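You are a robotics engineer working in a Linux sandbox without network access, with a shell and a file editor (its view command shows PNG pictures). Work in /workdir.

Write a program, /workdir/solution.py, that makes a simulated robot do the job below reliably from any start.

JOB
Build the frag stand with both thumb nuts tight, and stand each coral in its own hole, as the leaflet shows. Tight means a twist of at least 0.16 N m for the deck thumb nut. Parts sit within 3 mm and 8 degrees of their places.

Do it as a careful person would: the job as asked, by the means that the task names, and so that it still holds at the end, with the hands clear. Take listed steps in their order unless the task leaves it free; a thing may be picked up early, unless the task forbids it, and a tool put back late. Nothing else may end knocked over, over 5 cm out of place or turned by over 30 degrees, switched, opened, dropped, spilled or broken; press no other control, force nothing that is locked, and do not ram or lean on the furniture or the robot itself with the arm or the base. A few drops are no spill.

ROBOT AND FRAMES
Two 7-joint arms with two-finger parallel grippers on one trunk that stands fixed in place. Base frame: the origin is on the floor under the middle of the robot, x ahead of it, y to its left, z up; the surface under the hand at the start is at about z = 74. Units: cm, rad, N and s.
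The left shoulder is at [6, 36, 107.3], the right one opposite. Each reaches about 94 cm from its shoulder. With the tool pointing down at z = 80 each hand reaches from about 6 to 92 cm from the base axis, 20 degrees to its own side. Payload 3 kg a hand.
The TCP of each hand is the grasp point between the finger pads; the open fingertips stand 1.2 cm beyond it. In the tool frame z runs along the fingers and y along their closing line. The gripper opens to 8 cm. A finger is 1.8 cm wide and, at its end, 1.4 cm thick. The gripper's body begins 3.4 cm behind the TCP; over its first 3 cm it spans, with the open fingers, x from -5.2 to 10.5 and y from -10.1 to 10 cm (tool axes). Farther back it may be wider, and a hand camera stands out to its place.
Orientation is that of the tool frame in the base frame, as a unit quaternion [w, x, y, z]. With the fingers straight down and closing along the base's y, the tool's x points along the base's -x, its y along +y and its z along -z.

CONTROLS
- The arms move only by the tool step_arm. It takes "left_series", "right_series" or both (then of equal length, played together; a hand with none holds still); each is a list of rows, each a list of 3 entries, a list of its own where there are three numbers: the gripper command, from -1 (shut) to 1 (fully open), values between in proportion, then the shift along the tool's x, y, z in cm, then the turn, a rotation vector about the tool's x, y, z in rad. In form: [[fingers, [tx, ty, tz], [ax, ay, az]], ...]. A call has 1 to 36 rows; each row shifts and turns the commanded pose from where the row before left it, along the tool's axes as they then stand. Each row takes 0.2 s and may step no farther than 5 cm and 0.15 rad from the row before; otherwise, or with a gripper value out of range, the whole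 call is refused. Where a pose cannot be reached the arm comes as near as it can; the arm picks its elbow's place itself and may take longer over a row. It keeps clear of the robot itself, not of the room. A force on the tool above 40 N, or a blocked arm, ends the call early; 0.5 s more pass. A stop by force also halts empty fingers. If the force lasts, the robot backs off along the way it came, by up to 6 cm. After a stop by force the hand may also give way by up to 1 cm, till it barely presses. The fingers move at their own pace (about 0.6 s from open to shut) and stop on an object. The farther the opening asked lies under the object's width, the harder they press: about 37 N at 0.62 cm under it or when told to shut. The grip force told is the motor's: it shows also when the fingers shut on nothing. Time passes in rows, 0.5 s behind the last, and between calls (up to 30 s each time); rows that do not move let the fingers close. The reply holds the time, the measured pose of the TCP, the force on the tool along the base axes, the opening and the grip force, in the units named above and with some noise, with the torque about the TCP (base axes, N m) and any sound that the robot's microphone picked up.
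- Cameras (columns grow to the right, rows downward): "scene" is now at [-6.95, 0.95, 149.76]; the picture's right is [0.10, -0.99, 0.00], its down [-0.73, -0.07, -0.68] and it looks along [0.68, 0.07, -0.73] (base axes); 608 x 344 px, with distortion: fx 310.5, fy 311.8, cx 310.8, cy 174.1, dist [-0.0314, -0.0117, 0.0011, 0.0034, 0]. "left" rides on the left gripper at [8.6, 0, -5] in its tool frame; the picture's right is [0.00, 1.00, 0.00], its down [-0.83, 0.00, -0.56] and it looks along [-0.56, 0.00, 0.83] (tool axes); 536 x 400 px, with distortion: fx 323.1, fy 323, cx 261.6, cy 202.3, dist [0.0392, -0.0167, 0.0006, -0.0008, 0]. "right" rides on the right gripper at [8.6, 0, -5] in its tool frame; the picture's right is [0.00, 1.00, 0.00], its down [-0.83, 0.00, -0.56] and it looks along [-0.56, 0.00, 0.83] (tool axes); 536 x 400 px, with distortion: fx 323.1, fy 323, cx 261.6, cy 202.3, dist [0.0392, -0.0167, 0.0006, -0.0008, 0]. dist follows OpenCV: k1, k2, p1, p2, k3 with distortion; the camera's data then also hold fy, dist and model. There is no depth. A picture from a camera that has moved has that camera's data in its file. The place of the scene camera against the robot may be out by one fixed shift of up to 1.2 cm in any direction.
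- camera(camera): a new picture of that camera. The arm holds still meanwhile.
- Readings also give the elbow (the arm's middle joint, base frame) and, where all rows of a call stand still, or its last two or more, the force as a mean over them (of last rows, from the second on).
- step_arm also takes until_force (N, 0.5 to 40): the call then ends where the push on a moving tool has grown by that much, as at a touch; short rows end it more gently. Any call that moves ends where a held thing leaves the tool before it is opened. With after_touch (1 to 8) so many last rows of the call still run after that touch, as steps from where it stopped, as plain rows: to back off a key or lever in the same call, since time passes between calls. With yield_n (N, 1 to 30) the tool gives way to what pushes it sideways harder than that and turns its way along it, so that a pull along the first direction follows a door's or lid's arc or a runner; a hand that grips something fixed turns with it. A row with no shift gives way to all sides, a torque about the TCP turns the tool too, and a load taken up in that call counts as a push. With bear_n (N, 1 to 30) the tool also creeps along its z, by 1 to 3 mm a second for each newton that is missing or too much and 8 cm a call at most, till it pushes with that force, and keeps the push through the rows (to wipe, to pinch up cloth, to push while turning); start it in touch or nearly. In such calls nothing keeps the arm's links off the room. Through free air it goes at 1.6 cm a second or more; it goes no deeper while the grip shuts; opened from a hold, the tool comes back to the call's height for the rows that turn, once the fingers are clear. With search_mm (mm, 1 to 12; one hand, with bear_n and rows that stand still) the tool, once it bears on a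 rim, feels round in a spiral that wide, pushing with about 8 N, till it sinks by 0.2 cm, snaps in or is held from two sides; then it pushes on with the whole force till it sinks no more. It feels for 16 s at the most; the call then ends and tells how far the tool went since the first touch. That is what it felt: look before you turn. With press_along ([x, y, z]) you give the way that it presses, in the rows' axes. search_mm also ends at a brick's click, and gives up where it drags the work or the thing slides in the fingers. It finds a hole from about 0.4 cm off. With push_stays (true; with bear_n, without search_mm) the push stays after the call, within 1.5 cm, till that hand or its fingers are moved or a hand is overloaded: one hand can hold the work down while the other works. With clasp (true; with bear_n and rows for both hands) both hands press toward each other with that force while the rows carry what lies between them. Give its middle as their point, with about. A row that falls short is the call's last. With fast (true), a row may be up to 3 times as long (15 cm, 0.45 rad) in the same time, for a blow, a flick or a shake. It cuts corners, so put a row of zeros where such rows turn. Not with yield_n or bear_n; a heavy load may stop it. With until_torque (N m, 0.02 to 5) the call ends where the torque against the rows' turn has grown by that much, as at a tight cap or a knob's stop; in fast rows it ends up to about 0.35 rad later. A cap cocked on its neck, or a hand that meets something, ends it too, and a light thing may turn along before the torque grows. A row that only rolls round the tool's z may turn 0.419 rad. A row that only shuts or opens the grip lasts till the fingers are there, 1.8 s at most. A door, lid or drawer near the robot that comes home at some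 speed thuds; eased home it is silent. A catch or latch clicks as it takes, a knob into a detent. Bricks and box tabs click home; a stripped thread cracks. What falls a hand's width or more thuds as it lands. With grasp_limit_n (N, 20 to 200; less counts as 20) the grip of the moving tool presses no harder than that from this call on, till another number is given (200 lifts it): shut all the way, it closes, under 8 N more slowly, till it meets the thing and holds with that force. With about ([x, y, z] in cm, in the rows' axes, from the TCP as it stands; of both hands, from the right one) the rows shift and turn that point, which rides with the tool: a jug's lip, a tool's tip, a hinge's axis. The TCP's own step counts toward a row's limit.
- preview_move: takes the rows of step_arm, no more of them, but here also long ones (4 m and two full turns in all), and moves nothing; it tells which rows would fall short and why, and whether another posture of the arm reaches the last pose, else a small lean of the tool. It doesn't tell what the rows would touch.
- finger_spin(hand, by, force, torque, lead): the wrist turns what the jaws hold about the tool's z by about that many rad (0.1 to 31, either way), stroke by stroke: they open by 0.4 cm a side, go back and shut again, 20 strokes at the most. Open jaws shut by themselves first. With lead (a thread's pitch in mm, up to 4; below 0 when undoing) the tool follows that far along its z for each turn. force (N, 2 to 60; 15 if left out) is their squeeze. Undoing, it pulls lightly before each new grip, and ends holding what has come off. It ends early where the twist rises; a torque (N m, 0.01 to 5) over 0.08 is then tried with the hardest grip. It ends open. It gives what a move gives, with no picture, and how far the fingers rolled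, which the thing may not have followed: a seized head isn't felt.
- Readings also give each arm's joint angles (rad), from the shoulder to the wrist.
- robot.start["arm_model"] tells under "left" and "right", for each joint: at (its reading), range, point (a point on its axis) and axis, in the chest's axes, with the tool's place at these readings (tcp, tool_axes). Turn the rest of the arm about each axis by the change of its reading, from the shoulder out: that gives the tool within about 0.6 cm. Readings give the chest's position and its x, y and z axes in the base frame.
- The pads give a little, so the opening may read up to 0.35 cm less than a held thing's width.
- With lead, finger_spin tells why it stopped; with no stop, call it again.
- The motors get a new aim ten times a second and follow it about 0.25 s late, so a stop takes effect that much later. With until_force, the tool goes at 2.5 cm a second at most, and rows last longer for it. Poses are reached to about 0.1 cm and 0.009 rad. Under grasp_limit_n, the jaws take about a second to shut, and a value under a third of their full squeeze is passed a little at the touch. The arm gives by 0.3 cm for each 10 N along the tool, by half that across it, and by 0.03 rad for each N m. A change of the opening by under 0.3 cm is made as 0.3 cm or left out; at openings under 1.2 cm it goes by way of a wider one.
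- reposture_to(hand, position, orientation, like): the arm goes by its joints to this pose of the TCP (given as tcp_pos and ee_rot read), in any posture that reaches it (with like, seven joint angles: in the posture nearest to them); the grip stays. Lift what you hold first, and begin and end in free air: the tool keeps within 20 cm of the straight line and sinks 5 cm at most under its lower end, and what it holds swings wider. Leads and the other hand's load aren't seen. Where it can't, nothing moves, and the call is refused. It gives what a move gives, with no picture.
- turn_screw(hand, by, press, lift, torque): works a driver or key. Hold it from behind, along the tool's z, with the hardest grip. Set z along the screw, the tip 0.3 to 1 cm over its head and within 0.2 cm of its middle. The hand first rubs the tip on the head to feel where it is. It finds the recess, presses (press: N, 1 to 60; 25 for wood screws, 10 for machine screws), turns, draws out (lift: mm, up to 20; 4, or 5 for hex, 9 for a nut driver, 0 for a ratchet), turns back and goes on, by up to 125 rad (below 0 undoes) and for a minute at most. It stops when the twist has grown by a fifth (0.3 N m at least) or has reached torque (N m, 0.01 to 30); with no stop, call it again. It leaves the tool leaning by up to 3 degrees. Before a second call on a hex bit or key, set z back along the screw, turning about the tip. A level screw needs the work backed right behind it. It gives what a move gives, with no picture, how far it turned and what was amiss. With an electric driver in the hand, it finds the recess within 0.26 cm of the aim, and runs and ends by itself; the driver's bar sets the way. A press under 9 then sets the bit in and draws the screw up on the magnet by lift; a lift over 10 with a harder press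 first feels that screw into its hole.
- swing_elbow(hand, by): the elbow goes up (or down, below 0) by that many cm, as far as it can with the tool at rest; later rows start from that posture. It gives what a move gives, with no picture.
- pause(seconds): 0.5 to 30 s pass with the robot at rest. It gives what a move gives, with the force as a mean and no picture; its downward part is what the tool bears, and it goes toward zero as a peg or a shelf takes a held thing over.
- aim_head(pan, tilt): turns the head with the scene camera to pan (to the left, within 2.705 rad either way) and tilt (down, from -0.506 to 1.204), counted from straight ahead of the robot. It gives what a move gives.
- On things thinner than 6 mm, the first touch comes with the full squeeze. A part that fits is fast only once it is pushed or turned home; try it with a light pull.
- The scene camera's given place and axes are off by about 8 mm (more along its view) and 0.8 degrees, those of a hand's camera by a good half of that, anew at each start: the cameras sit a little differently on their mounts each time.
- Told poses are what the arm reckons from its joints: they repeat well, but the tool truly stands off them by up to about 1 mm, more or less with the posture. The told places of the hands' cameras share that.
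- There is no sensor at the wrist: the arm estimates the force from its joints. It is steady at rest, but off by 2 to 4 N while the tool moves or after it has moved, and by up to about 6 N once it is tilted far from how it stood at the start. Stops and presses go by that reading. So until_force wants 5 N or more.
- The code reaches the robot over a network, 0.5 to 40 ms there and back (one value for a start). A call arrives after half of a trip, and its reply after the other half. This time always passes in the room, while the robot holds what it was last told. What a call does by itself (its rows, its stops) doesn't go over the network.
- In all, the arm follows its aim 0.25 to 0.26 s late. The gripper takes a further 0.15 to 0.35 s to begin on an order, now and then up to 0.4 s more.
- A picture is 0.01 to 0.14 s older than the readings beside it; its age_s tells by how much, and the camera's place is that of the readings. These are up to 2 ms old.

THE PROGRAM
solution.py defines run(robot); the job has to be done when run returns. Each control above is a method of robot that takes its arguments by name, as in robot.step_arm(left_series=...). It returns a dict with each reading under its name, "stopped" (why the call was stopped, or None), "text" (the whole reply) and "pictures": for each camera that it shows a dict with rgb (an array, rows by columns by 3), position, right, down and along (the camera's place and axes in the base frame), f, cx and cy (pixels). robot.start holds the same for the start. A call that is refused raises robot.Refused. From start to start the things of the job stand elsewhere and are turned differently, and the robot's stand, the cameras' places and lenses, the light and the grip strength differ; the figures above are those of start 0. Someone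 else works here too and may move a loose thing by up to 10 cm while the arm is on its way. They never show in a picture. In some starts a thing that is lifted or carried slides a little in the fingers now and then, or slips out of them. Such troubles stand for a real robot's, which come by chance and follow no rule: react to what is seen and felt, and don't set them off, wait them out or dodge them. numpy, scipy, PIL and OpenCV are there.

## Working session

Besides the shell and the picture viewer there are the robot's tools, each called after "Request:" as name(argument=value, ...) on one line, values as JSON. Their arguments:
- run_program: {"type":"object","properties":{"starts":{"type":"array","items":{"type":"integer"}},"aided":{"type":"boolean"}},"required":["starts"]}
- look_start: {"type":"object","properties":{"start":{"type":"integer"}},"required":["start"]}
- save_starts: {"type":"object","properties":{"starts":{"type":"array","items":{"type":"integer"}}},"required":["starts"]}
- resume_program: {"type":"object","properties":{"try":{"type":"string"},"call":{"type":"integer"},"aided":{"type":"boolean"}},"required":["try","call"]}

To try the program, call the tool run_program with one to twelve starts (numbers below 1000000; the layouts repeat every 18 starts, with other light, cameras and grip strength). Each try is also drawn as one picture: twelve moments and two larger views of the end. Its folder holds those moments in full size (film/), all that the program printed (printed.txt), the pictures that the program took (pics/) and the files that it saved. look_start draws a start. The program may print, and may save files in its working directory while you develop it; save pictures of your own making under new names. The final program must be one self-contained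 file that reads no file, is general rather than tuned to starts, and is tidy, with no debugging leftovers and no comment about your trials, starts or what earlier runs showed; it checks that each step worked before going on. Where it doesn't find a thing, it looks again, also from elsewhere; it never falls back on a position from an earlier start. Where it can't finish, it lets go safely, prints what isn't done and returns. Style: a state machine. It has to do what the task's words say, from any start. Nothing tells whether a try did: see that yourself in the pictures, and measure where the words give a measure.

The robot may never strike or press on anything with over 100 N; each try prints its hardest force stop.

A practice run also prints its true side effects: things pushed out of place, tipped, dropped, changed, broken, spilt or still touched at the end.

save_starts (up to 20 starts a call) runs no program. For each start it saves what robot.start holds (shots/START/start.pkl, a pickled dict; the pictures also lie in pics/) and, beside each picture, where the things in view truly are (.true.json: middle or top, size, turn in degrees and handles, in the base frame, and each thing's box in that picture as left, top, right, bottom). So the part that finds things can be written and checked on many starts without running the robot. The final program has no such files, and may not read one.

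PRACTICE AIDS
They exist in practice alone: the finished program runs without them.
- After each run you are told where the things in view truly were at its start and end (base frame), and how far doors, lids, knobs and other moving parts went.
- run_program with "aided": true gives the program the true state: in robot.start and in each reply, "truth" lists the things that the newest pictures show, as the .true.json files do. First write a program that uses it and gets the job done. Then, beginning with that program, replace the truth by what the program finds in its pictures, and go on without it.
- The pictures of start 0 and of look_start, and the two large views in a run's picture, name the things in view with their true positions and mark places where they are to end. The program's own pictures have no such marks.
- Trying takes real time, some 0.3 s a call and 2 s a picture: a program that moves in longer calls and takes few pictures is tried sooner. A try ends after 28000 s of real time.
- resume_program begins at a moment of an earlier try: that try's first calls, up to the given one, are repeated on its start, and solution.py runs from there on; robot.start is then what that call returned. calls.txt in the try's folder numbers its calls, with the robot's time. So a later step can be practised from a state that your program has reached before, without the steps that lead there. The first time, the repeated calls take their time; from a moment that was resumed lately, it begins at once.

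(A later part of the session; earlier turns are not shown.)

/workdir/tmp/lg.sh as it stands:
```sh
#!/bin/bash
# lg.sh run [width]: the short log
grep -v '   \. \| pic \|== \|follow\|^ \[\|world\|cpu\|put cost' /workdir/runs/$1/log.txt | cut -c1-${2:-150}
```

Request:
run_program(starts=[75,87,86,89], aided=true)

```text
start 75: the program ran to its end; ended at 848 s after 589 calls; force stops 0; side effects: none; picture: runs/029_start75/film.png
truly, at the start (base frame, cm): frag stand base middle [60.3, 2.9, 78.3], turned -88.0 degrees; upper deck middle [49.9, 4.5, 76.2], turned -88.0 degrees; deck spacer middle [79.4, 21.2, 76.0], turned 97.0 degrees; deck spacer middle [44.0, 1.9, 76.0], turned 140.0 degrees; purple branch coral middle [48.9, -21.5, 77.3], turned 136.0 degrees; green branch coral middle [71.3, -6.9, 77.3], turned 33.0 degrees; pink branch coral middle [66.0, 42.0, 77.3], turned -143.0 degrees; blue branch coral middle [78.3, -1.3, 77.3], turned -112.0 degrees; yellow branch coral middle [79.2, -25.7, 77.3], turned 42.0 degrees; red dome coral middle [50.8, 27.3, 76.2], turned 179.0 degrees; green polyp coral middle [79.6, -7.7, 76.1], turned -48.0 degrees; teal dome coral middle [70.8, 5.9, 76.2], turned -67.0 degrees; orange polyp coral middle [43.6, 18.0, 76.1], turned -7.0 degrees; yellow dome coral middle [58.4, -32.9, 76.2], turned -81.0 degrees; purple polyp coral middle [86.7, 36.2, 76.1], turned 21.0 degrees; deck thumb nut middle [51.4, 33.8, 74.8], turned 118.0 degrees
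truly, at the end (base frame, cm): frag stand base middle [60.2, 2.9, 78.3], turned -89.0 degrees; upper deck middle [63.6, 3.0, 81.4], turned -89.0 degrees; deck spacer middle [63.3, 16.4, 79.0], turned 85.0 degrees; deck spacer middle [63.7, -10.6, 79.0], turned 139.0 degrees; purple branch coral middle [63.3, 12.1, 83.5], turned -164.0 degrees; green branch coral middle [63.5, 7.6, 83.5], turned -17.0 degrees; pink branch coral middle [63.5, 3.1, 83.5], turned 177.0 degrees; blue branch coral middle [63.7, -1.7, 83.5], turned 8.0 degrees; yellow branch coral middle [63.7, -6.2, 83.5], turned 102.0 degrees; red dome coral middle [56.3, 15.0, 77.6], turned 169.0 degrees; green polyp coral middle [56.4, 10.1, 77.5], turned -28.0 degrees; teal dome coral middle [56.4, 5.3, 77.6], turned 123.0 degrees; orange polyp coral middle [56.5, 0.6, 77.5], turned -21.0 degrees; yellow dome coral middle [56.6, -4.4, 77.6], turned -51.0 degrees; purple polyp coral middle [56.7, -9.0, 77.5], turned 40.0 degrees; deck thumb nut middle [63.3, 16.5, 82.6], turned 65.0 degrees
survey: the base or the deck cannot be found
The stand is built and every coral stands in its hole.

start 87: the program ran to its end; ended at 1019 s after 725 calls; force stops 0; side effects: none; picture: runs/029_start87/film.png
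truly, at the start (base frame, cm): frag stand base middle [66.1, -9.6, 78.3], turned -92.0 degrees; upper deck middle [54.8, -9.0, 76.2], turned -88.0 degrees; deck spacer middle [47.7, -6.7, 76.0], turned -68.0 degrees; deck spacer middle [54.4, -46.6, 76.0], turned -73.0 degrees; purple branch coral middle [72.4, -47.4, 77.3], turned 52.0 degrees; green branch coral middle [80.3, -11.1, 77.3], turned 1.0 degrees; pink branch coral middle [58.9, 31.1, 77.3], turned 167.0 degrees; blue branch coral middle [73.6, -24.5, 75.3], turned -15.0 degrees; yellow branch coral middle [54.8, -29.7, 77.3], turned 104.0 degrees; red dome coral middle [54.7, 11.9, 76.2], turned 139.0 degrees; green polyp coral middle [53.0, -39.8, 76.1], turned 139.0 degrees; teal dome coral middle [65.4, 32.2, 76.2], turned -103.0 degrees; orange polyp coral middle [79.8, 4.3, 76.1], turned 99.0 degrees; yellow dome coral middle [83.9, -19.2, 75.6], turned -72.0 degrees; purple polyp coral middle [55.4, 18.8, 76.1], turned -114.0 degrees; deck thumb nut middle [53.8, 24.6, 74.8], turned -141.0 degrees
truly, at the end (base frame, cm): frag stand base middle [66.0, -9.7, 78.3], turned -92.0 degrees; upper deck middle [69.3, -9.8, 81.4], turned -92.0 degrees; deck spacer middle [68.8, -23.3, 79.0], turned -53.0 degrees; purple branch coral middle [69.6, -0.6, 83.5], turned 82.0 degrees; green branch coral middle [69.4, -5.3, 83.5], turned -109.0 degrees; pink branch coral middle [69.3, -9.8, 83.5], turned 127.0 degrees; blue branch coral middle [69.1, -14.5, 83.5], turned -66.0 degrees; yellow branch coral middle [68.9, -18.9, 83.5], turned 117.0 degrees; red dome coral middle [62.7, 2.5, 77.6], turned 149.0 degrees; green polyp coral middle [62.5, -2.4, 77.5], turned 170.0 degrees; teal dome coral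 middle [62.3, -7.2, 77.6], turned -73.0 degrees; orange polyp coral middle [62.1, -12.0, 77.5], turned 120.0 degrees; yellow dome coral middle [61.9, -16.7, 77.6], turned 105.0 degrees; purple polyp coral middle [61.7, -21.6, 77.5], turned -104.0 degrees; deck thumb nut middle [69.8, 3.6, 82.6], turned -150.0 degrees; deck thumb nut middle [68.7, -23.4, 82.6], turned -25.0 degrees
carry: the right arm did not get there: stopped in row 1 (right hand): the held thing left the tool; the commanded pose is now the measured one
The stand is built and every coral stands in its hole.

start 86: the program ran to its end; ended at 1165 s after 807 calls; force stops 0; side effects: none; picture: runs/029_start86/film.png
truly, at the start (base frame, cm): frag stand base middle [63.0, -0.7, 78.3], turned -86.0 degrees; upper deck middle [50.8, -0.1, 76.2], turned -92.0 degrees; deck spacer middle [62.4, 36.3, 76.0], turned -80.0 degrees; deck spacer middle [62.0, -39.3, 76.0], turned 37.0 degrees; purple branch coral middle [76.1, -36.4, 77.3], turned -134.0 degrees; green branch coral middle [76.8, -24.9, 77.3], turned -90.0 degrees; pink branch coral middle [76.0, 13.3, 75.2], turned 168.0 degrees; blue branch coral middle [50.9, -25.1, 77.3], turned -42.0 degrees; yellow branch coral middle [78.3, -7.9, 77.3], turned -45.0 degrees; red dome coral middle [72.1, 41.5, 76.2], turned -7.0 degrees; green polyp coral middle [59.0, -34.4, 76.1], turned 20.0 degrees; teal dome coral middle [53.2, 36.6, 76.2], turned -21.0 degrees; orange polyp coral middle [47.4, 25.7, 76.1], turned 91.0 degrees; yellow dome coral middle [83.2, -26.9, 76.2], turned -146.0 degrees; purple polyp coral middle [77.5, -2.1, 76.1], turned -64.0 degrees; deck thumb nut middle [79.3, 4.0, 74.8], turned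 174.0 degrees
truly, at the end (base frame, cm): frag stand base middle [62.3, 0.3, 78.3], turned -87.0 degrees; upper deck middle [65.6, 0.5, 81.4], turned -87.0 degrees; deck spacer middle [64.9, 13.9, 79.0], turned -101.0 degrees; deck spacer middle [66.4, -13.0, 79.0], turned 76.0 degrees; purple branch coral middle [65.1, 9.7, 83.5], turned -106.0 degrees; green branch coral middle [65.4, 5.0, 83.5], turned -30.0 degrees; pink branch coral middle [65.7, 0.4, 83.5], turned -54.0 degrees; blue branch coral middle [65.9, -4.2, 83.5], turned -12.0 degrees; yellow branch coral middle [66.0, -8.7, 83.5], turned -75.0 degrees; red dome coral middle [57.9, 12.1, 77.6], turned 6.0 degrees; green polyp coral middle [58.1, 7.3, 77.5], turned 78.0 degrees; teal dome coral middle [58.4, 2.4, 77.6], turned 39.0 degrees; orange polyp coral middle [58.7, -2.3, 77.5], turned 58.0 degrees; yellow dome coral middle [59.1, -7.1, 77.6], turned -127.0 degrees; purple polyp coral middle [59.4, -11.8, 77.5], turned 176.0 degrees; deck thumb nut middle [64.9, 13.9, 82.6], turned 174.0 degrees
lift: the left arm did not get there: stopped in row 2 (left hand): the held thing left the tool; the commanded pose is now the measured one
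take: the left arm did not get there: out of reach
lift: the right hand did not come up freely: stopped in row 5 (right hand): the held thing left the tool; the commanded pose is now the measured one
The stand is built and every coral stands in its hole.

start 89: the program ran to its end; ended at 940 s after 648 calls; force stops 0; side effects: none; picture: runs/029_start89/film.png
truly, at the start (base frame, cm): frag stand base middle [61.6, 3.2, 78.3], turned -80.0 degrees; upper deck middle [50.3, 1.3, 76.2], turned -82.0 degrees; deck spacer middle [48.0, 33.0, 76.0], turned 98.0 degrees; deck spacer middle [45.6, -9.2, 76.0], turned -76.0 degrees; purple branch coral middle [57.1, -40.3, 77.3], turned 143.0 degrees; green branch coral middle [77.7, -25.3, 77.3], turned 67.0 degrees; pink branch coral middle [80.9, 24.9, 77.3], turned -35.0 degrees; blue branch coral middle [72.6, 0.8, 77.3], turned 58.0 degrees; yellow branch coral middle [81.8, -6.3, 77.3], turned 173.0 degrees; red dome coral middle [54.3, 39.3, 76.2], turned 173.0 degrees; green polyp coral middle [52.8, -35.1, 76.1], turned -123.0 degrees; teal dome coral middle [43.0, 22.2, 76.2], turned -168.0 degrees; orange polyp coral middle [77.9, 35.8, 75.5], turned 94.0 degrees; yellow dome coral middle [58.4, -32.7, 75.5], turned 102.0 degrees; purple polyp coral middle [73.9, 12.2, 76.1], turned -111.0 degrees; deck thumb nut middle [57.6, 21.5, 74.8], turned 7.0 degrees
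truly, at the end (base frame, cm): frag stand base middle [61.6, 3.2, 78.3], turned -81.0 degrees; upper deck middle [64.9, 3.7, 81.4], turned -81.0 degrees; deck spacer middle [62.7, 17.1, 79.0], turned 87.0 degrees; deck spacer middle [67.0, -9.6, 79.0], turned -55.0 degrees; purple branch coral middle [63.4, 12.7, 83.5], turned -167.0 degrees; green branch coral middle [64.1, 8.2, 83.5], turned 126.0 degrees; pink branch coral middle [64.9, 3.7, 83.5], turned -45.0 degrees; blue branch coral middle [65.6, -0.9, 83.5], turned -13.0 degrees; yellow branch coral middle [66.3, -5.5, 83.5], turned -167.0 degrees; red dome coral middle [55.9, 14.5, 77.6], turned -147.0 degrees; green polyp coral middle [56.8, 9.8, 77.5], turned -84.0 degrees; teal dome coral middle [57.4, 5.0, 77.6], turned -98.0 degrees; orange polyp coral middle [58.2, 0.1, 77.5], turned 176.0 degrees; yellow dome coral middle [59.0, -4.6, 77.6], turned -140.0 degrees; purple polyp coral middle [59.9, -9.3, 77.5], turned 159.0 degrees; deck thumb nut middle [62.7, 17.0, 82.6], turned 25.0 degrees
The stand is built and every coral stands in its hole.
```

```bash
cd /workdir; tmp/lg.sh 029_start86 170 | grep -v 'load share 0.[4-9].*moved \[ *-\?0\.0\?[0-9]\? \+-\?0\.0\?[0-9]\? \+-\?0\.0\?[0-9]\? *\]' | head -150
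```

```text
  42.8 c40    plan pink branch coral left lean 110 cost 0.3 open 2.68 at [76.55 16.23 76.35] tilt 112 MEET
  69.1 c49    sight ok score 0.85 err [-0.05 -0.09 -0.06] tilt 107/107 yaw 168.0
  71.9 c51    sight ok score 0.86 err [-0.05 -0.09 -0.07] tilt 107/107 yaw 168.0
  77.8 c56 !! TROUBLE lift the left arm did not get there: stopped in row 2 (left hand): the held thing left the tool; the commanded pose is now the measured one score 0.
 111.3 c86    plan pink branch coral left lean 130 cost 0.6 open 2.68 at [77.37 17.65 76.54] tilt 117 MEET
 140.9 c94    sight ok score 0.82 err [-0.02  0.08 -0.32] tilt 117/107 yaw 164.0
 143.4 c96    sight ok score 0.81 err [-0.02  0.06 -0.26] tilt 117/107 yaw 164.0
 144.4 c97 !! TROUBLE take the left arm did not get there: out of reach score 0.81 share None hshare None
 174.5 c126    plan pink branch coral left lean -130 cost 0.6 open 2.68 at [77.4  17.61 76.57] tilt 117 MEET
 204.3 c134    sight ok score 0.89 err [ 0.04 -0.13 -0.09] tilt 109/107 yaw 164.0
 207.2 c136    sight ok score 0.78 err [0.14 0.29 0.19] tilt 109/107 yaw 164.0
 224.4 c151    load share 0.28 moved [0.5  0.13 0.28] [0.01 0.01] toolerr [ 0.77  0.07 -0.13] tilt 66/62
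 257.3 c173    height 0.39 -> let_go
 260.7 c176    placed score 0.78 err [ 0.34 -0.3  -4.  ] tilt 0/3 yaw -93.0
 260.7 c176    plan blue nut left lean -10 cost 0.7 open 4.0 at [79.29  3.94 74.  ] tilt 0 ('TABLE', array([53., 21., 74.]))
 268.4 c181    sight ok score 0.94 err [-0.02 -0.07  0.05] tilt 0/0 yaw 174.0
 271.6 c183    sight ok score 0.93 err [-0.02 -0.07  0.05] tilt 0/0 yaw 174.0
 284.9 c195    height 0.03 -> let_go
 288.4 c198    placed score 0.93 err [ 0.    0.   -2.15] tilt 0/0 yaw -177.0
 288.4 c198    plan black spacer left lean 0 cost 0.0 open 3.75 at [62.39 36.27 74.  ] tilt 0 home
 295.4 c201    sight ok score 0.96 err [ 0.02 -0.08  0.  ] tilt 0/0 yaw -80.0
 297.9 c203    sight ok score 0.97 err [ 0.07 -0.07  0.  ] tilt 0/0 yaw -80.0
 314.2 c217    height 2.06 -> back_off
 326.0 c222    height -0.01 -> let_go
 329.3 c226    placed score 0.97 err [-0.04  0.04  0.  ] tilt 0/0 yaw -100.0
 329.3 c226    plan black spacer right lean 0 cost 0.2 open 3.75 at [ 61.99 -39.23  74.  ] tilt 0 home
 334.7 c231    sight ok score 0.95 err [0.04 0.09 0.  ] tilt 0/0 yaw 37.0
 337.2 c233    sight ok score 0.97 err [0.01 0.07 0.  ] tilt 0/0 yaw 37.0
 356.4 c246    height 0.02 -> let_go
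 359.9 c250    placed score 0.97 err [-0.05  0.03  0.  ] tilt 0/0 yaw 77.0
 359.9 c250    plan white deck right lean 0 cost 0.2 open 6.6 at [50.78 -0.06 75.8 ] tilt 0 home
 362.0 c253    sight ok score 0.97 
 364.7 c255    sight ok score 0.97 
 370.2 c259 !! TROUBLE lift the right hand did not come up freely: stopped in row 5 (right hand): the held thing left the tool; the commanded pose is now the measured one
 400.2 c289    plan white deck left lean 0 cost 0.3 open 6.6 at [50.91 -0.06 75.8 ] tilt 0 home
 425.6 c294    sight ok score 0.94 
 428.9 c296    sight ok score 0.94 
 459.6 c309    height -0.02 -> let_go
 464.5 c313    placed score 0.94 
 464.5 c313    plan blue nut left lean 0 cost 0.0 open 4.0 at [53.03 21.07 74.  ] tilt 0 home
 466.6 c316    sight ok score 0.96 err [ 0.01 -0.08  0.05] tilt 0/0 yaw -177.0
 469.1 c318    sight ok score 0.95 err [ 0.02 -0.07  0.05] tilt 0/0 yaw -177.0
 493.5 c340    height 0.03 -> run_down
 561.3 c367    nut ([64.9, 14.0, 82.8], 14.0, 0) base ([62.4, 0.4, 78.3], -87.0) 7.994 
 573.9 c383    bears False turns 4.46
 613.9 c386    nut ([64.9, 14.1, 82.7], -98.0, 0) base ([62.4, 0.4, 78.3], -87.0) 7.994 
 626.1 c402    bears False turns 5.73
 641.6 c405    nut ([64.8, 14.1, 82.6], 180.0, 0) base ([62.4, 0.4, 78.3], -86.0) 1.117 the twist at the wrist rose to the torqu
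 651.3 c417    bears True turns 5.91
 653.7 c420    placed score 0.95 err [ 0.05 -0.02  0.6 ] tilt 0/0 yaw 174.0
 653.7 c420    plan blue nut right lean 0 cost 1.3 open 4.0 at [ 74.73 -15.39  74.  ] tilt 0 home
 663.1 c425    sight ok score 0.96 err [  9.89 -29.47  -7.75] tilt 0/0 yaw 174.0
 665.8 c427    sight ok score 0.96 err [  9.84 -29.45  -7.75] tilt 0/0 yaw 174.0
 683.3 c441    height 0.06 -> run_down
 776.1 c476    nut ([64.9, 14.0, 82.6], 174.0, 0) base ([62.4, 0.3, 78.3], -87.0) 5.061 the twist at the wrist rose to the torqu
 785.2 c488    bears True turns 6.11
 787.7 c491    placed score 0.96 err [  1.28 -26.85   0.6 ] tilt 0/0 yaw 174.0
 787.7 c491    plan purple branch coral right lean 0 cost 0.1 open 4.45 at [ 76.15 -36.37  74.  ] tilt 0 home
 790.3 c494    sight ok score 0.89 err [-0.06  0.1   0.  ] tilt 0/0 yaw -134.0
 792.9 c496    sight ok score 0.89 err [-0.04  0.06  0.  ] tilt 0/0 yaw -134.0
 810.1 c509    height 0.07 -> let_go
 813.7 c513    placed score 0.86 err [-0.03 -0.    0.  ] tilt 0/0 yaw -106.0
 813.7 c513    plan green branch coral right lean -10 cost 0.7 open 4.45 at [ 76.88 -24.74  74.  ] tilt 0 home
 817.0 c516    sight ok score 0.85 err [-0.01  0.15  0.  ] tilt 0/0 yaw -90.0
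 819.6 c518    sight ok score 0.85 err [0.05 0.16 0.  ] tilt 0/0 yaw -90.0
 836.7 c531    height 0.05 -> let_go
 840.0 c535    placed score 0.88 err [-0.01  0.14  0.  ] tilt 0/0 yaw -30.0
 840.0 c535    plan pink branch coral right lean 0 cost 0.1 open 4.45 at [ 60.61 -21.54  74.8 ] tilt 0 home
 843.2 c538    sight ok score 0.89 err [-0.02  0.12  0.  ] tilt 0/0 yaw -95.0
 846.5 c540    sight ok score 0.89 err [0.01 0.13 0.  ] tilt 0/0 yaw -95.0
 862.8 c553    height 0.10 -> let_go
 866.4 c557    placed score 0.9 err [-0.08  0.12 -0.  ] tilt 0/0 yaw -55.0
 866.4 c557    plan blue branch coral right lean 0 cost 0.1 open 4.45 at [ 50.92 -25.    74.  ] tilt 0 home
 869.6 c560    sight ok score 0.89 err [-0.02  0.15  0.  ] tilt 0/0 yaw -42.0
 872.1 c562    sight ok score 0.9 err [-0.03  0.17  0.  ] tilt 0/0 yaw -42.0
 888.4 c574    height 0.08 -> let_go
 891.9 c578    placed score 0.9 err [-0.17  0.14 -0.  ] tilt 0/0 yaw -12.0
 891.9 c578    plan yellow branch coral right lean 0 cost 0.3 open 4.45 at [78.29 -7.78 74.  ] tilt 0 home
 896.6 c581    sight ok score 0.88 err [-0.01  0.14  0.  ] tilt 0/0 yaw -45.0
 899.1 c583    sight ok score 0.88 err [-0.01  0.1   0.  ] tilt 0/0 yaw -45.0
 915.9 c597    height 0.04 -> let_go
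 919.2 c601    placed score 0.91 err [ 0.02 -0.01  0.  ] tilt 0/0 yaw -75.0
 919.2 c601    plan red dome coral left lean 0 cost 0.4 open 4.45 at [72.27 41.42 74.  ] tilt 0 home
 925.1 c606    sight ok score 0.92 err [ 0.1  -0.09  0.  ] tilt 0/0 yaw -7.0
 927.6 c608    sight ok score 0.94 err [ 0.14 -0.14  0.  ] tilt 0/0 yaw -7.0
 944.3 c622    height -0.04 -> let_go
 947.8 c626    placed score 0.96 err [ 0.12 -0.11  0.  ] tilt 0/0 yaw 6.0
 947.8 c626    plan green polyp coral right lean 0 cost 2.6 open 4.45 at [ 59.   -34.33  74.  ] tilt 0 home
 953.8 c631    sight ok score 0.88 err [-0.02  0.07  0.  ] tilt 0/0 yaw 20.0
 956.3 c633    sight ok score 0.89 err [-0.03  0.03  0.  ] tilt 0/0 yaw 20.0
 974.0 c647    height 0.04 -> let_go
 977.9 c651    placed score 0.91 err [-0.03  0.1   0.  ] tilt 0/0 yaw 79.0
 977.9 c651    plan teal dome coral left lean -20 cost 3.4 open 4.45 at [53.26 36.65 74.  ] tilt 0 home
 984.8 c656    sight ok score 0.94 err [ 0.05 -0.04  0.  ] tilt 0/0 yaw -21.0
 987.3 c658    sight ok score 0.93 err [ 0.09 -0.07  0.  ] tilt 0/0 yaw -21.0
1006.7 c675    height 0.03 -> let_go
1010.7 c679    placed score 0.96 err [0.08 0.06 0.  ] tilt 0/0 yaw 39.0
1010.7 c679    plan orange polyp coral left lean 0 cost 2.3 open 4.45 at [47.48 25.69 74.  ] tilt 0 home
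1014.6 c682    sight ok score 0.9 err [0.09 0.04 0.  ] tilt 0/0 yaw 91.0
1017.9 c684    sight ok score 0.9 err [0.12 0.02 0.  ] tilt 0/0 yaw 91.0
1033.6 c697    height 0.01 -> let_go
1037.1 c701    placed score 0.92 err [0.07 0.04 0.  ] tilt 0/0 yaw 61.0
1037.1 c701    plan yellow dome coral right lean -10 cost 2.9 open 4.45 at [ 83.24 -26.8   74.  ] tilt 0 home
1044.8 c706    sight ok score 0.93 err [0.02 0.1  0.  ] tilt 0/0 yaw -146.0
1047.3 c708    sight ok score 0.95 err [0.02 0.11 0.  ] tilt 0/0 yaw -146.0
1064.4 c721    height -0.00 -> let_go
1067.9 c725    placed score 0.96 err [-0.03  0.11  0.  ] tilt 0/0 yaw -125.0
1067.9 c725    plan purple polyp coral right lean 0 cost 2.1 open 4.45 at [77.55 -2.04 74.  ] tilt 0 home
1074.2 c728    sight ok score 0.9 err [-0.09  0.08  0.  ] tilt 0/0 yaw -64.0
1076.7 c730    sight ok score 0.9 err [-0.11  0.1   0.  ] tilt 0/0 yaw -64.0
1096.6 c746    height 0.14 -> let_go
1100.1 c750    placed score 0.92 err [-0.17 -0.03  0.  ] tilt 0/0 yaw 176.0
```

View /workdir/runs/029_start86/film.png

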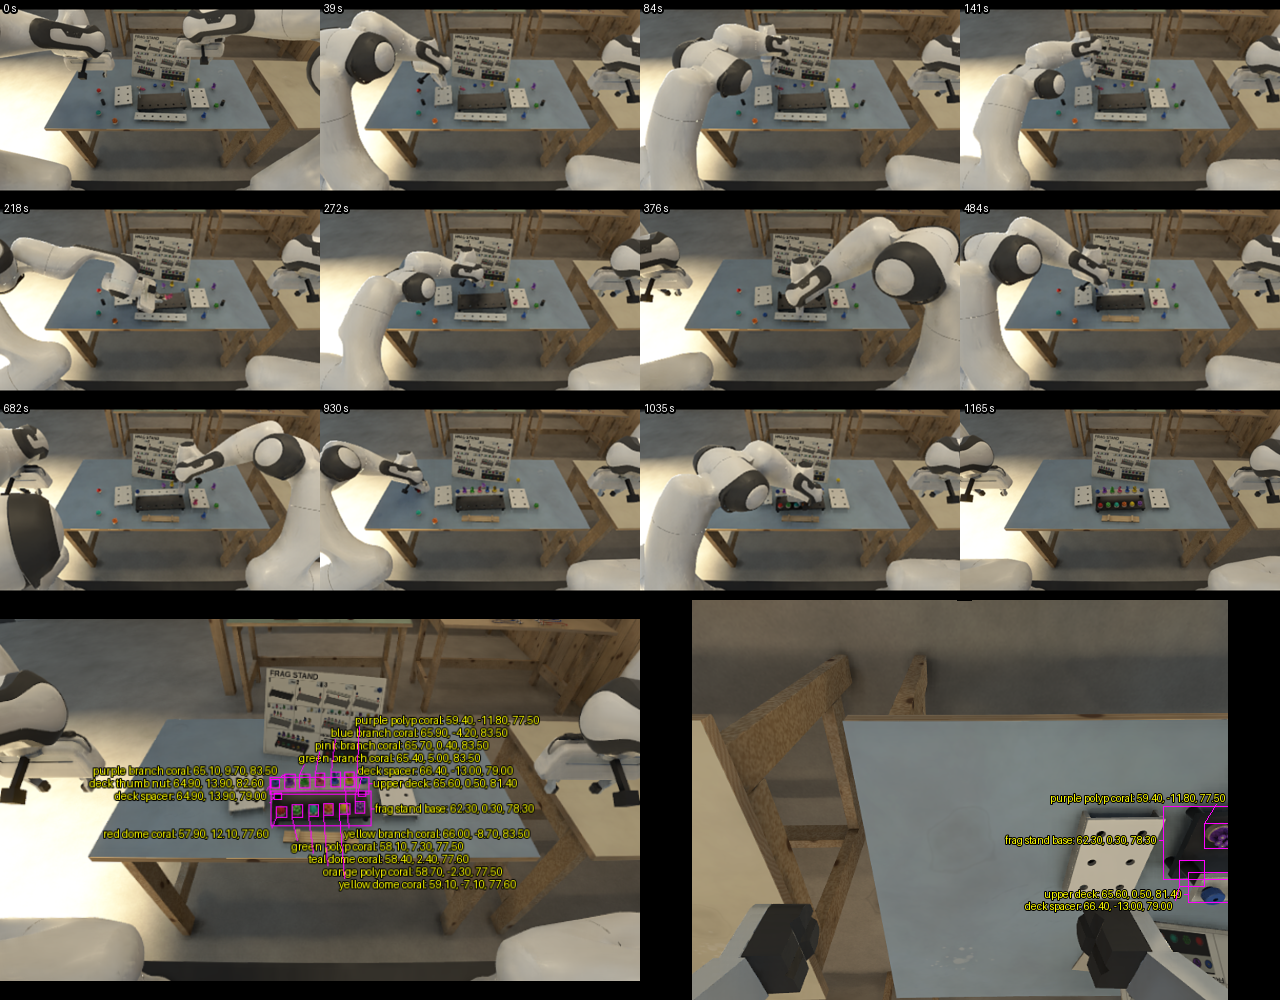

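```bash
cd /workdir && L=runs/029_start86/log.txt; awk '{c=substr($2,2)+0} (c>=93&&c<=98)||(c>=136&&c<=176)||(c>=208&&c<=226)' $L | cut -c1-230
```

```text
 140.9 c93    . step l n2 p[77.45, 17.72, 83.83] f[-1.5, -2.4, -0.8] tz-0.01 w2.65 q7 1.705 q3 0.1   
 140.9 c94    pic 41 left
 140.9 c94    sight ok score 0.82 err [-0.02  0.08 -0.32] tilt 117/107 yaw 164.0
 140.9 c94 == take pink branch coral
 143.4 c95    . step l n5 p[77.5, 17.67, 79.87] f[-0.8, -0.7, -0.7] tz0.21 w2.65 q7 1.674 q3 0.1 {'until_force': 10.0}  
 143.4 c96    pic 42 left
 143.4 c96    sight ok score 0.81 err [-0.02  0.06 -0.26] tilt 117/107 yaw 164.0
 144.4 c97    . step l n1 p[77.34, 17.69, 79.57] f[0.9, 0.7, -2.2] tz0.13 w2.65 q7 1.663 q3 0.1   
 144.4 c97 !! TROUBLE take the left arm did not get there: out of reach score 0.81 share None hshare None
 144.4 c97 == recover pink branch coral
 145.9 c98    . paus {'seconds': 1.0}  
 207.2 c136    pic 61 left
 207.2 c136    sight ok score 0.78 err [0.14 0.29 0.19] tilt 109/107 yaw 164.0
 208.4 c137    . step l n1 p[77.61, 17.97, 78.2] f[1.1, 0.5, 1.3] tz0.19 w2.75 q7 -1.494 q3 0.3   
 209.8 c138    . step l n4 p[77.44, 17.99, 76.72] f[0.2, -0.2, 0.4] tz0.14 w2.75 q7 -1.499 q3 0.4 {'until_force': 8.0}  
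 210.5 c139    . step l n1 p[77.44, 18.0, 76.73] f[0.2, -0.1, 0.3] tz0.17 w2.75 q7 -1.499 q3 0.4   
 211.2 c140    . step l n1 p[77.52, 18.05, 76.68] f[1.1, -0.2, -0.2] tz0.06 w2.75 q7 -1.494 q3 0.3   
 212.0 c141    . step l n1 p[77.43, 17.98, 76.78] f[2.5, 0.4, -1.5] tz0.08 w2.75 q7 -1.501 q3 0.3   
 213.2 c142    . step l n1 p[77.44, 17.99, 76.8] f[1.9, -0.2, -2.3] tz-0.01 w0.92 q7 -1.499 q3 0.3   
 213.2 c142 == lift pink branch coral
 214.7 c143    . step l n5 p[77.67, 17.89, 79.28] f[0.7, -0.2, -1.5] tz0.01 w0.92 q7 -1.489 q3 0.4 {'until_force': 12.0}  
 215.6 c144    . step l n2 p[77.57, 17.93, 83.75] f[0.0, 1.3, -0.8] tz0.03 w0.92 q7 -1.471 q3 0.4   
 215.6 c144 == pass_on pink branch coral
 218.2 c146    . step l n8 p[50.12, -0.07, 92.06] f[-0.8, 1.5, -0.7] tz0.23 w0.92 q7 -2.365 q3 1.3   
 223.2 c148    . step r n19 p[50.0, -15.65, 99.04] f[1.6, -1.3, 3.3] tz-0.08 w4.4 q7 0.726 q3 -0.0   
 224.4 c149    . step r n3 p[49.99, -9.28, 96.14] f[0.1, -0.8, 2.9] tz-0.25 w4.4 q7 0.677 q3 0.1   
 224.4 c150    pic 62 left
 224.4 c151    pic 63 right
 224.4 c151    load share 0.28 moved [0.5  0.13 0.28] [0.01 0.01] toolerr [ 0.77  0.07 -0.13] tilt 66/62
 227.3 c152    . step r n6 p[50.22, -4.5, 93.23] f[-0.1, -2.2, 2.7] tz-0.16 w4.4 q7 0.625 q3 0.1 {'until_force': 8.0}  
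 228.1 c153    . step r n1 p[50.37, -4.42, 93.17] f[-0.2, -1.4, 1.4] tz-0.24 w4.4 q7 0.618 q3 0.1   
 228.8 c154    . step r n1 p[50.25, -4.39, 93.2] f[0.3, -1.2, 1.7] tz-0.18 w4.4 q7 0.628 q3 0.1   
 230.1 c155    . step r n4 p[50.31, -3.24, 92.71] f[0.0, -8.0, 5.0] tz-0.27 w4.4 q7 0.62 q3 0.1 {'until_force': 8.0}  
 230.8 c156    . step r n1 p[50.3, -3.17, 92.67] f[1.9, -6.5, 6.6] tz0.07 w4.4 q7 0.614 q3 0.1   
 231.5 c157    . step r n1 p[50.32, -3.12, 92.6] f[1.3, -7.7, 7.9] tz-0.07 w4.4 q7 0.613 q3 0.1   
 233.1 c158    . step r n1 p[50.22, -3.14, 92.56] f[2.0, -6.6, 7.9] tz0.15 w2.83 q7 0.604 q3 0.1   
 234.2 c159    . step l n1 p[50.17, -0.02, 92.05] f[-1.0, 3.4, -1.7] tz0.11 w2.12 q7 -2.374 q3 1.4   
 235.5 c160    . step l n4 p[50.18, 6.27, 94.98] f[-1.7, 0.7, -0.8] tz0.24 w2.12 q7 -2.281 q3 1.4   
 239.9 c161    . step l n19 p[38.0, 49.96, 107.98] f[-1.3, -2.4, -2.2] tz0.1 w2.12 q7 0.143 q3 2.4   
 245.2 c162    . repo l n0 p[38.05, 49.96, 108.05] f[3.7, -0.8, -2.1] tz0.0 w2.12 q7 -0.41 q3 0.0 {'position': [38.0, 49.99, 107.995], 'orientation': [0.0004999991406276305, -0.000249999570313732, 0.9999998437505249, -2.6469783737
 245.9 c164    . step l n1 p[37.97, 49.97, 107.95] f[1.6, 0.1, -0.9] tz0.0 w2.12 q7 -0.412 q3 0.0   
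 245.9 c164 == stow pink branch coral
 245.9 c164 == carry pink branch coral
 250.2 c166    . step r n17 p[60.72, -21.39, 84.4] f[0.8, 0.4, 0.5] tz-0.09 w2.83 q7 0.492 q3 -0.2   
 250.2 c166    put cost 0.0 open 3.75
 250.2 c166 == line_up pink branch coral
 250.2 c167    pic 64 right
 250.2 c167    load share 0.44 moved [-0.04  0.04  0.07] [ 0. -0.] toolerr [-0.36  0.06  0.31] tilt 0/3
 250.2 c167    follow [ 66.52 -24.47   0.15] share 0.51 None
 252.0 c168    . step r n4 p[60.7, -21.36, 81.76] f[1.7, -0.3, 1.2] tz-0.14 w2.83 q7 0.473 q3 -0.2 {'until_force': 10.0}  
 252.0 c169    pic 65 right
 252.0 c169    load share 0.49 moved [-0.06  0.    0.01] [0.01 0.  ] toolerr [-0.39 -0.01  0.26] tilt 1/3
 252.0 c169    follow [ 66.55 -24.49   0.17] share 0.43 None
 253.3 c170    . step r n2 p[60.69, -21.39, 80.18] f[0.8, -0.6, 1.2] tz-0.07 w2.81 q7 0.461 q3 -0.2 {'until_force': 10.0}  
 254.0 c171    . step r n1 p[60.64, -21.48, 80.15] f[1.3, -0.8, 1.2] tz-0.24 w2.81 q7 0.45 q3 -0.2   
 254.0 c171 == set_down pink branch coral
 256.0 c172    . step r n14 p[60.66, -21.47, 79.21] f[0.4, -1.0, 0.9] tz-0.01 w2.81 q7 0.449 q3 -0.2 {'until_force': 5.0} stopped in row 7 (right hand): TOUCH 
 257.3 c173    . step r n4 p[60.65, -21.5, 78.41] f[1.5, -0.2, 0.4] tz-0.19 w2.81 q7 0.443 q3 -0.2 {'bear_n': 8, 'yield_n': 3}  
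 257.3 c173    height 0.39 -> let_go
 257.3 c173 == let_go pink branch coral
 258.2 c174    . step r n1 p[60.68, -21.54, 78.5] f[0.9, 0.3, 0.0] tz-0.12 w3.82 q7 0.443 q3 -0.2   
 259.8 c175    . step r n5 p[60.65, -21.5, 80.95] f[1.9, -0.5, -0.5] tz-0.32 w3.82 q7 0.459 q3 -0.2 {'until_force': 12.0}  
 260.7 c176    . step r n2 p[60.6, -21.53, 85.42] f[0.6, -1.6, 0.3] tz-0.22 w3.82 q7 0.489 q3 -0.2   
 260.7 c176    placed score 0.78 err [ 0.34 -0.3  -4.  ] tilt 0/3 yaw -93.0
 260.7 c176 == choose pink branch coral
 260.7 c176    plan blue nut left lean -10 cost 0.7 open 4.0 at [79.29  3.94 74.  ] tilt 0 ('TABLE', array([53., 21., 74.]))
 260.7 c176 == approach blue nut
 303.7 c208    . step l n2 p[62.42, 36.23, 84.1] f[-2.1, 1.5, -2.1] tz-0.01 w2.18 q7 -0.283 q3 0.1   
 303.7 c208 == carry black spacer
 305.4 c210    . step l n6 p[65.38, 13.0, 90.85] f[-0.7, 0.2, -1.2] tz0.07 w2.18 q7 -0.218 q3 0.3   
 305.4 c210    put cost 0.0 open 3.05
 305.4 c210 == line_up black spacer
 305.4 c211    pic 72 left
 305.4 c211    load share 0.69 moved [ 0.07  0.   -0.01] [-0.01 -0.  ] toolerr [-0.04 -0.09  0.  ] tilt 1/0
 305.4 c211    follow [ 63.04  -0.7  -86.17] share 0.7 (array([0.04, 0.  ]), -86.0)
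 307.5 c212    . step l n4 p[65.36, 12.98, 88.03] f[-1.6, 0.4, -0.3] tz0.09 w2.18 q7 -0.211 q3 0.3 {'until_force': 10.0}  
 307.5 c213    pic 73 left
 307.5 c213    load share 0.7 moved [-0.01 -0.02  0.01] [ 0. -0.] toolerr [-0.07  0.    0.03] tilt 0/0
 307.5 c213    follow [ 63.02  -0.69 -86.2 ] share 0.7 (array([0.02, 0.01]), -86.0)
 308.9 c214    . step l n2 p[65.33, 12.93, 86.45] f[0.9, 0.3, -0.9] tz0.21 w2.18 q7 -0.204 q3 0.3 {'until_force': 10.0}  
 309.6 c215    . step l n1 p[65.44, 13.05, 86.43] f[-1.9, -1.5, -0.3] tz0.16 w2.18 q7 -0.206 q3 0.3   
 309.6 c215 == set_down black spacer
 312.9 c216    . step l n32 p[65.45, 13.05, 83.75] f[-0.3, -0.2, -2.1] tz0.05 w2.18 q7 -0.195 q3 0.2 {'until_force': 5.0} stopped in row 14 (left hand): TOUCH 
 314.2 c217    . step l n4 p[65.47, 13.04, 82.22] f[-0.9, 1.5, 0.4] tz0.17 w2.18 q7 -0.19 q3 0.2 {'bear_n': 8, 'yield_n': 3}  
 314.2 c217    height 2.06 -> back_off
 314.2 c217 == back_off black spacer
 317.1 c218    . step l n12 p[65.41, 13.07, 88.11] f[-1.3, -1.2, -2.7] tz-0.05 w2.18 q7 -0.215 q3 0.3 {'until_force': 12.0}  
 317.1 c218 == line_up black spacer
 317.1 c219    pic 74 left
 317.1 c219    load share 0.7 moved [0.   0.05 0.02] [-0.  0.] toolerr [-0.11 -0.07 -0.03] tilt 0/0
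 317.1 c219    follow [ 63.04  -0.67 -86.2 ] share 0.7 (array([ 0.04, -0.07]), -86.0)
 318.6 c220    . step l n2 p[65.4, 13.07, 86.47] f[-0.5, 0.6, -0.5] tz0.19 w2.18 q7 -0.223 q3 0.3 {'until_force': 10.0}  
 319.3 c221    . step l n1 p[65.39, 13.04, 86.46] f[-0.6, 1.3, -1.3] tz0.13 w2.18 q7 -0.208 q3 0.3   
 319.3 c221 == set_down black spacer
 326.0 c222    . step l n32 p[65.47, 12.92, 80.17] f[0.5, -0.8, 0.0] tz0.17 w2.18 q7 -0.183 q3 0.2 {'until_force': 5.0} stopped in row 31 (left hand): TOUCH 
 326.0 c222    height -0.01 -> let_go
 326.0 c222 == let_go black spacer
 326.9 c223    . step l n1 p[65.48, 12.92, 80.17] f[0.5, -0.8, 0.2] tz0.17 w3.1 q7 -0.183 q3 0.2   
 328.4 c224    . step l n5 p[65.4, 13.04, 82.69] f[0.8, 0.8, -1.7] tz0.06 w3.1 q7 -0.194 q3 0.2 {'until_force': 12.0}  
 329.3 c225    . step l n2 p[65.42, 12.94, 87.1] f[-0.2, -0.9, -0.1] tz0.06 w3.1 q7 -0.209 q3 0.3   
 329.3 c226    pic 75 left
 329.3 c226    follow [ 63.06  -0.65 -86.19] share 0.69 (array([ 0.06, -0.05]), -86.0)
 329.3 c226    placed score 0.97 err [-0.04  0.04  0.  ] tilt 0/0 yaw -100.0
 329.3 c226 == choose black spacer
 329.3 c226    plan black spacer right lean 0 cost 0.2 open 3.75 at [ 61.99 -39.23  74.  ] tilt 0 home
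 329.3 c226 == approach black spacer
```

```bash
cd /workdir && L=runs/029_start86/log.txt; awk '{c=substr($2,2)+0} (c>=323&&c<=366)||(c>=404&&c<=418)' $L | cut -c1-200; grep -h 'bears\|nut (' runs/029_start{75,87,89}/log.txt | cut -c1-200
```

```text
 474.6 c323    . step l n5 p[52.99, 21.07, 78.3] f[-0.6, -0.5, -2.6] tz0.13 w2.38 q7 -0.581 q3 0.2 {'until_force': 12.0}  
 475.6 c324    . step l n2 p[52.95, 20.97, 82.68] f[1.6, 0.3, -2.0] tz-0.05 w2.38 q7 -0.62 q3 0.2   
 475.6 c324 == carry blue nut
 476.9 c326    . step l n4 p[65.24, 13.75, 89.4] f[-1.1, -0.1, -0.9] tz0.06 w2.38 q7 -0.428 q3 0.2   
 476.9 c326    put cost 0.0 open 3.3
 476.9 c326 == line_up blue nut
 476.9 c327    pic 106 left
 476.9 c327    load share 0.65 moved [-0.03  0.01  0.01] [-0. -0.] toolerr [-0.09  0.01 -0.03] tilt 0/0
 476.9 c327    follow [ 62.65   0.09 -86.76] share 0.64 (array([ 0.05, -0.01]), -87.0)
 479.1 c328    . step l n4 p[65.19, 13.78, 86.62] f[-1.2, 0.3, 0.2] tz0.26 w2.38 q7 -0.421 q3 0.2 {'until_force': 10.0}  
 479.1 c329    pic 107 left
 479.1 c329    load share 0.63 moved [-0.01  0.    0.02] [-0.  0.] toolerr [-0.05 -0.01 -0.02] tilt 0/0
 479.1 c329    follow [ 62.67   0.06 -86.77] share 0.57 (array([ 0.07, -0.04]), -87.0)
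 480.7 c330    . step l n2 p[65.23, 13.75, 85.05] f[0.1, 2.0, -0.6] tz0.25 w2.38 q7 -0.415 q3 0.2 {'until_force': 10.0}  
 481.4 c331    . step l n1 p[65.08, 13.75, 85.05] f[-0.9, 0.4, -0.3] tz0.23 w2.38 q7 -0.415 q3 0.2   
 482.1 c332    . step l n1 p[65.21, 13.75, 85.06] f[-0.4, 0.7, -2.1] tz0.29 w2.38 q7 -0.403 q3 0.2   
 482.8 c333    . step l n1 p[65.14, 13.77, 85.03] f[-0.1, -0.7, -3.8] tz0.26 w2.38 q7 -0.415 q3 0.2   
 482.8 c333 == start_nut blue nut
 484.4 c334    . step l n8 p[65.15, 13.76, 84.26] f[1.1, 0.2, 0.9] tz-0.04 w2.38 q7 -0.412 q3 0.2 {'until_force': 5.0} stopped in row 5 (left hand): TOUCH 
 485.7 c335    . step l n4 p[65.33, 13.75, 85.09] f[1.8, -0.3, 0.4] tz0.04 w2.34 q7 -0.415 q3 0.2   
 487.4 c336    . step l n8 p[65.32, 13.72, 84.39] f[-0.2, 0.1, -0.7] tz0.24 w2.34 q7 -0.414 q3 0.2 {'until_force': 5.0} stopped in row 6 (left hand): TOUCH 
 488.7 c337    . step l n4 p[65.2, 13.93, 85.05] f[1.7, -0.4, 0.3] tz-0.03 w2.34 q7 -0.426 q3 0.2   
 490.4 c338    . step l n8 p[65.22, 13.94, 84.28] f[-1.4, 2.9, -0.9] tz0.04 w2.32 q7 -0.424 q3 0.2 {'until_force': 5.0} stopped in row 6 (left hand): TOUCH 
 491.7 c339    . step l n4 p[65.01, 13.92, 85.09] f[-1.5, -1.0, -2.3] tz0.08 w2.32 q7 -0.415 q3 0.2   
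 493.5 c340    . step l n8 p[65.04, 13.91, 84.13] f[-0.6, 0.3, 0.9] tz0.24 w2.32 q7 -0.415 q3 0.2 {'until_force': 5.0} stopped in row 6 (left hand): TOUCH 
 493.5 c340    height 0.03 -> run_down
 493.5 c340 == run_down blue nut
 494.2 c341    . step l n1 p[65.04, 13.91, 84.13] f[-1.0, 0.3, 1.1] tz0.24 w2.32 q7 -0.415 q3 0.2   
 496.4 c342    . step l n8 p[64.98, 13.79, 84.09] f[-1.0, -2.1, -0.8] tz0.12 w2.32 q7 -3.082 q3 0.7 {'until_torque': 0.25}  
 497.8 c343    . step l n1 p[65.01, 13.9, 84.01] f[0.2, -0.4, -1.1] tz0.08 w3.22 q7 -3.094 q3 0.7   
 500.8 c344    . step l n12 p[64.98, 13.86, 84.05] f[0.2, -0.6, -0.6] tz0.11 w3.22 q7 1.306 q3 -0.2   
 502.3 c345    . step l n1 p[64.99, 13.93, 84.05] f[-1.1, -0.4, -0.8] tz0.09 w2.34 q7 1.304 q3 -0.2   
 505.7 c346    . step l n12 p[65.02, 14.01, 83.97] f[-1.6, 3.4, 1.1] tz0.06 w2.34 q7 -2.918 q3 0.7 {'until_torque': 0.25}  
 507.1 c347    . step l n1 p[64.99, 13.9, 83.86] f[-0.6, 0.5, 0.1] tz-0.02 w3.24 q7 -2.915 q3 0.7   
 510.0 c348    . step l n12 p[65.05, 13.89, 83.96] f[-0.1, -1.3, -1.0] tz0.02 w3.24 q7 1.323 q3 -0.2   
 511.1 c349    . step l n1 p[65.01, 13.94, 83.93] f[1.5, 1.3, -0.9] tz0.07 w2.39 q7 1.312 q3 -0.2   
 514.4 c350    . step l n12 p[65.01, 13.87, 83.88] f[-0.9, -1.4, 2.0] tz0.18 w2.39 q7 -2.918 q3 0.7 {'until_torque': 0.25}  
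 515.9 c351    . step l n1 p[65.01, 13.94, 83.81] f[0.4, 0.9, -0.7] tz0.29 w3.19 q7 -2.918 q3 0.7   
 518.8 c352    . step l n12 p[64.98, 13.91, 83.8] f[0.8, -2.6, -1.3] tz0.06 w3.19 q7 1.319 q3 -0.2   
 519.9 c353    . step l n1 p[65.01, 13.96, 83.81] f[-0.2, -0.2, -2.7] tz0.12 w2.34 q7 1.318 q3 -0.2   
 523.2 c354    . step l n12 p[64.97, 13.98, 83.75] f[-3.1, 1.6, 2.2] tz0.05 w2.33 q7 -2.908 q3 0.7 {'until_torque': 0.25}  
 524.4 c355    . step l n1 p[65.01, 13.92, 83.71] f[0.8, 0.1, -1.1] tz0.06 w3.23 q7 -2.906 q3 0.7   
 527.3 c356    . step l n12 p[65.02, 13.85, 83.7] f[1.1, 1.5, -1.0] tz0.05 w3.23 q7 1.316 q3 -0.2   
 528.4 c357    . step l n1 p[64.99, 13.96, 83.69] f[1.6, 0.6, -1.9] tz0.01 w2.41 q7 1.314 q3 -0.2   
 530.1 c358    . step l n12 p[64.97, 13.96, 83.67] f[-0.9, 2.0, -1.9] tz0.15 w2.41 q7 0.248 q3 0.1 {'until_torque': 0.25} stopped in row 5 (left hand): the torque grew by the amount asked; the command
 531.6 c359    . step l n1 p[64.97, 13.96, 83.67] f[-0.9, 2.0, -1.9] tz0.11 w3.22 q7 0.246 q3 0.1   
 532.9 c360    . step l n4 p[65.05, 13.92, 83.74] f[0.4, -0.7, -1.9] tz0.12 w3.22 q7 1.644 q3 -0.2   
 534.0 c361    . step l n1 p[64.96, 13.95, 83.76] f[0.8, 0.5, -2.3] tz0.01 w2.34 q7 1.644 q3 -0.2   
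 536.3 c362    . step l n13 p[64.95, 13.96, 83.73] f[1.9, -1.5, 1.1] tz0.0 w2.33 q7 -0.182 q3 0.2 {'until_torque': 0.25} stopped in row 6 (left hand): the torque grew by the amount asked; the commande
 537.8 c363    . step l n1 p[64.95, 13.96, 83.73] f[1.4, 0.0, 0.7] tz0.0 w3.23 q7 -0.182 q3 0.2   
 539.3 c364    . step l n5 p[65.02, 14.04, 83.73] f[0.5, 0.9, 0.3] tz-0.01 w3.23 q7 1.595 q3 -0.2   
 539.3 c364 == tighten blue nut
 540.0 c365    . step l n1 p[64.99, 13.99, 83.7] f[-0.5, 1.4, -0.6] tz0.08 w3.23 q7 1.588 q3 -0.2   
 561.3 c366    . fing l n0 p[64.82, 14.01, 83.62] f[-0.4, -1.8, -2.5] tz0.1 w3.74 q7 -2.759 q3 0.7 {'by': 8.0, 'force': 22.0, 'lead': 1.0, 'torque': 0.25}  ['fingers rolled: 7.994', 'strokes: 3']
 641.6 c404    . fing l n0 p[64.87, 14.01, 83.56] f[0.5, 0.3, 0.2] tz0.1 w3.85 q7 -2.981 q3 0.7 {'by': 8.0, 'force': 22.0, 'lead': 1.0, 'torque': 0.25} the twist at the wrist rose to the torque asked 
 641.6 c405    nut ([64.8, 14.1, 82.6], 180.0, 0) base ([62.4, 0.4, 78.3], -86.0) 1.117 the twist at the wrist rose to the torqu
 642.6 c406    . step l n2 p[64.87, 14.04, 83.55] f[-0.7, -0.8, -1.7] tz0.06 w3.85 q7 -2.403 q3 0.6   
 643.3 c407    . step l n1 p[64.87, 14.03, 83.52] f[0.3, 0.6, -0.4] tz0.18 w3.85 q7 -2.435 q3 0.6   
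 644.0 c408    . step l n1 p[64.87, 14.03, 83.51] f[-0.7, -0.5, -0.4] tz0.18 w3.85 q7 -2.459 q3 0.6   
 644.7 c409    . step l n1 p[64.87, 14.01, 83.53] f[0.9, 0.7, -1.6] tz0.14 w3.85 q7 -2.494 q3 0.6   
 645.4 c410    . step l n1 p[64.87, 14.01, 83.52] f[0.6, -0.5, -0.8] tz0.12 w3.85 q7 -2.517 q3 0.6   
 646.1 c411    . step l n1 p[64.87, 14.0, 83.52] f[0.9, 1.2, -1.0] tz0.19 w3.85 q7 -2.546 q3 0.6   
 647.2 c412    . step l n1 p[64.87, 14.02, 83.52] f[-0.3, 0.6, -1.8] tz0.28 w2.36 q7 -2.546 q3 0.6   
 647.9 c413    . step l n1 p[64.88, 14.02, 83.52] f[0.0, 0.6, 1.2] tz0.28 w2.36 q7 -2.56 q3 0.6   
 648.6 c414    . step l n1 p[64.88, 14.02, 83.52] f[-1.2, -1.6, 0.6] tz0.29 w2.36 q7 -2.588 q3 0.6   
 649.5 c415    . step l n1 p[64.89, 14.01, 83.52] f[0.8, -0.2, -0.2] tz0.49 w2.36 q7 -2.615 q3 0.6   
 650.2 c416    . step l n1 p[64.89, 14.01, 83.52] f[0.2, -0.9, 0.7] tz0.49 w2.36 q7 -2.641 q3 0.6   
 651.3 c417    . step l n1 p[64.89, 14.0, 83.51] f[0.7, -0.9, 0.0] tz0.14 w3.56 q7 -2.653 q3 0.6   
 651.3 c417    bears True turns 5.91
 651.3 c417 == let_go blue nut
 652.8 c418    . step l n5 p[64.84, 13.98, 86.1] f[-1.0, -0.3, -1.9] tz0.22 w3.56 q7 -2.672 q3 0.7 {'until_force': 12.0}  
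 269.9 c162    nut ([63.3, 16.6, 82.6], 69.0, 0) base ([60.4, 3.0, 78.3], -89.0) 6.004 the twist at the wrist rose to the torqu
 279.1 c174    bears True turns 6.26
 411.1 c238    nut ([63.4, 16.6, 82.6], 65.0, 0) base ([60.3, 3.0, 78.3], -89.0) 5.445 the twist at the wrist rose to the torqu
 420.6 c250    bears True turns 6.17
 757.7 c512    . step l n4 p[57.01, -9.01, 78.47] f[1.3, -0.1, -2.4] tz-0.05 w2.87 q7 1.948 q3 0.5 {'bear_n': 6, 'search_mm': 4} stopped in row 4 (left hand): it sank and bears again, or is held from 
 436.8 c290    nut ([69.8, 3.6, 82.6], -146.0, 0) base ([66.0, -9.7, 78.3], -92.0) 4.311 the twist at the wrist rose to the torqu
 446.5 c302    bears True turns 5.99
 576.8 c365    nut ([69.9, 3.6, 82.6], -150.0, 0) base ([66.1, -9.7, 78.3], -92.0) 5.76 the twist at the wrist rose to the torqu
 588.8 c381    bears False turns 6.22
 604.5 c384    nut ([69.9, 3.6, 82.6], -150.0, 0) base ([66.1, -9.7, 78.3], -92.0) 0.785 the twist at the wrist rose to the torqu
 615.1 c398    bears True turns 6.34
 433.3 c272    nut ([62.6, 17.1, 82.6], 29.0, 0) base ([61.6, 3.2, 78.3], -81.0) 5.882 the twist at the wrist rose to the torqu
 442.3 c284    bears True turns 6.24
 566.1 c342    nut ([62.7, 17.0, 82.6], 25.0, 0) base ([61.6, 3.1, 78.3], -81.0) 4.573 the twist at the wrist rose to the torqu
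 575.5 c354    bears True turns 6.03
 748.9 c496    . step l n4 p[56.04, 14.46, 78.41] f[0.4, 1.4, 1.8] tz-0.01 w2.82 q7 0.536 q3 0.4 {'bear_n': 6, 'search_mm': 4} stopped in row 4 (left hand): it sank and bears again, or is held from tw
 873.6 c593    . step l n4 p[59.07, -4.58, 78.65] f[1.1, -0.9, 0.9] tz-0.13 w2.78 q7 1.77 q3 -0.2 {'bear_n': 6, 'search_mm': 4} stopped in row 4 (left hand): it sank and bears again, or is held from t
```

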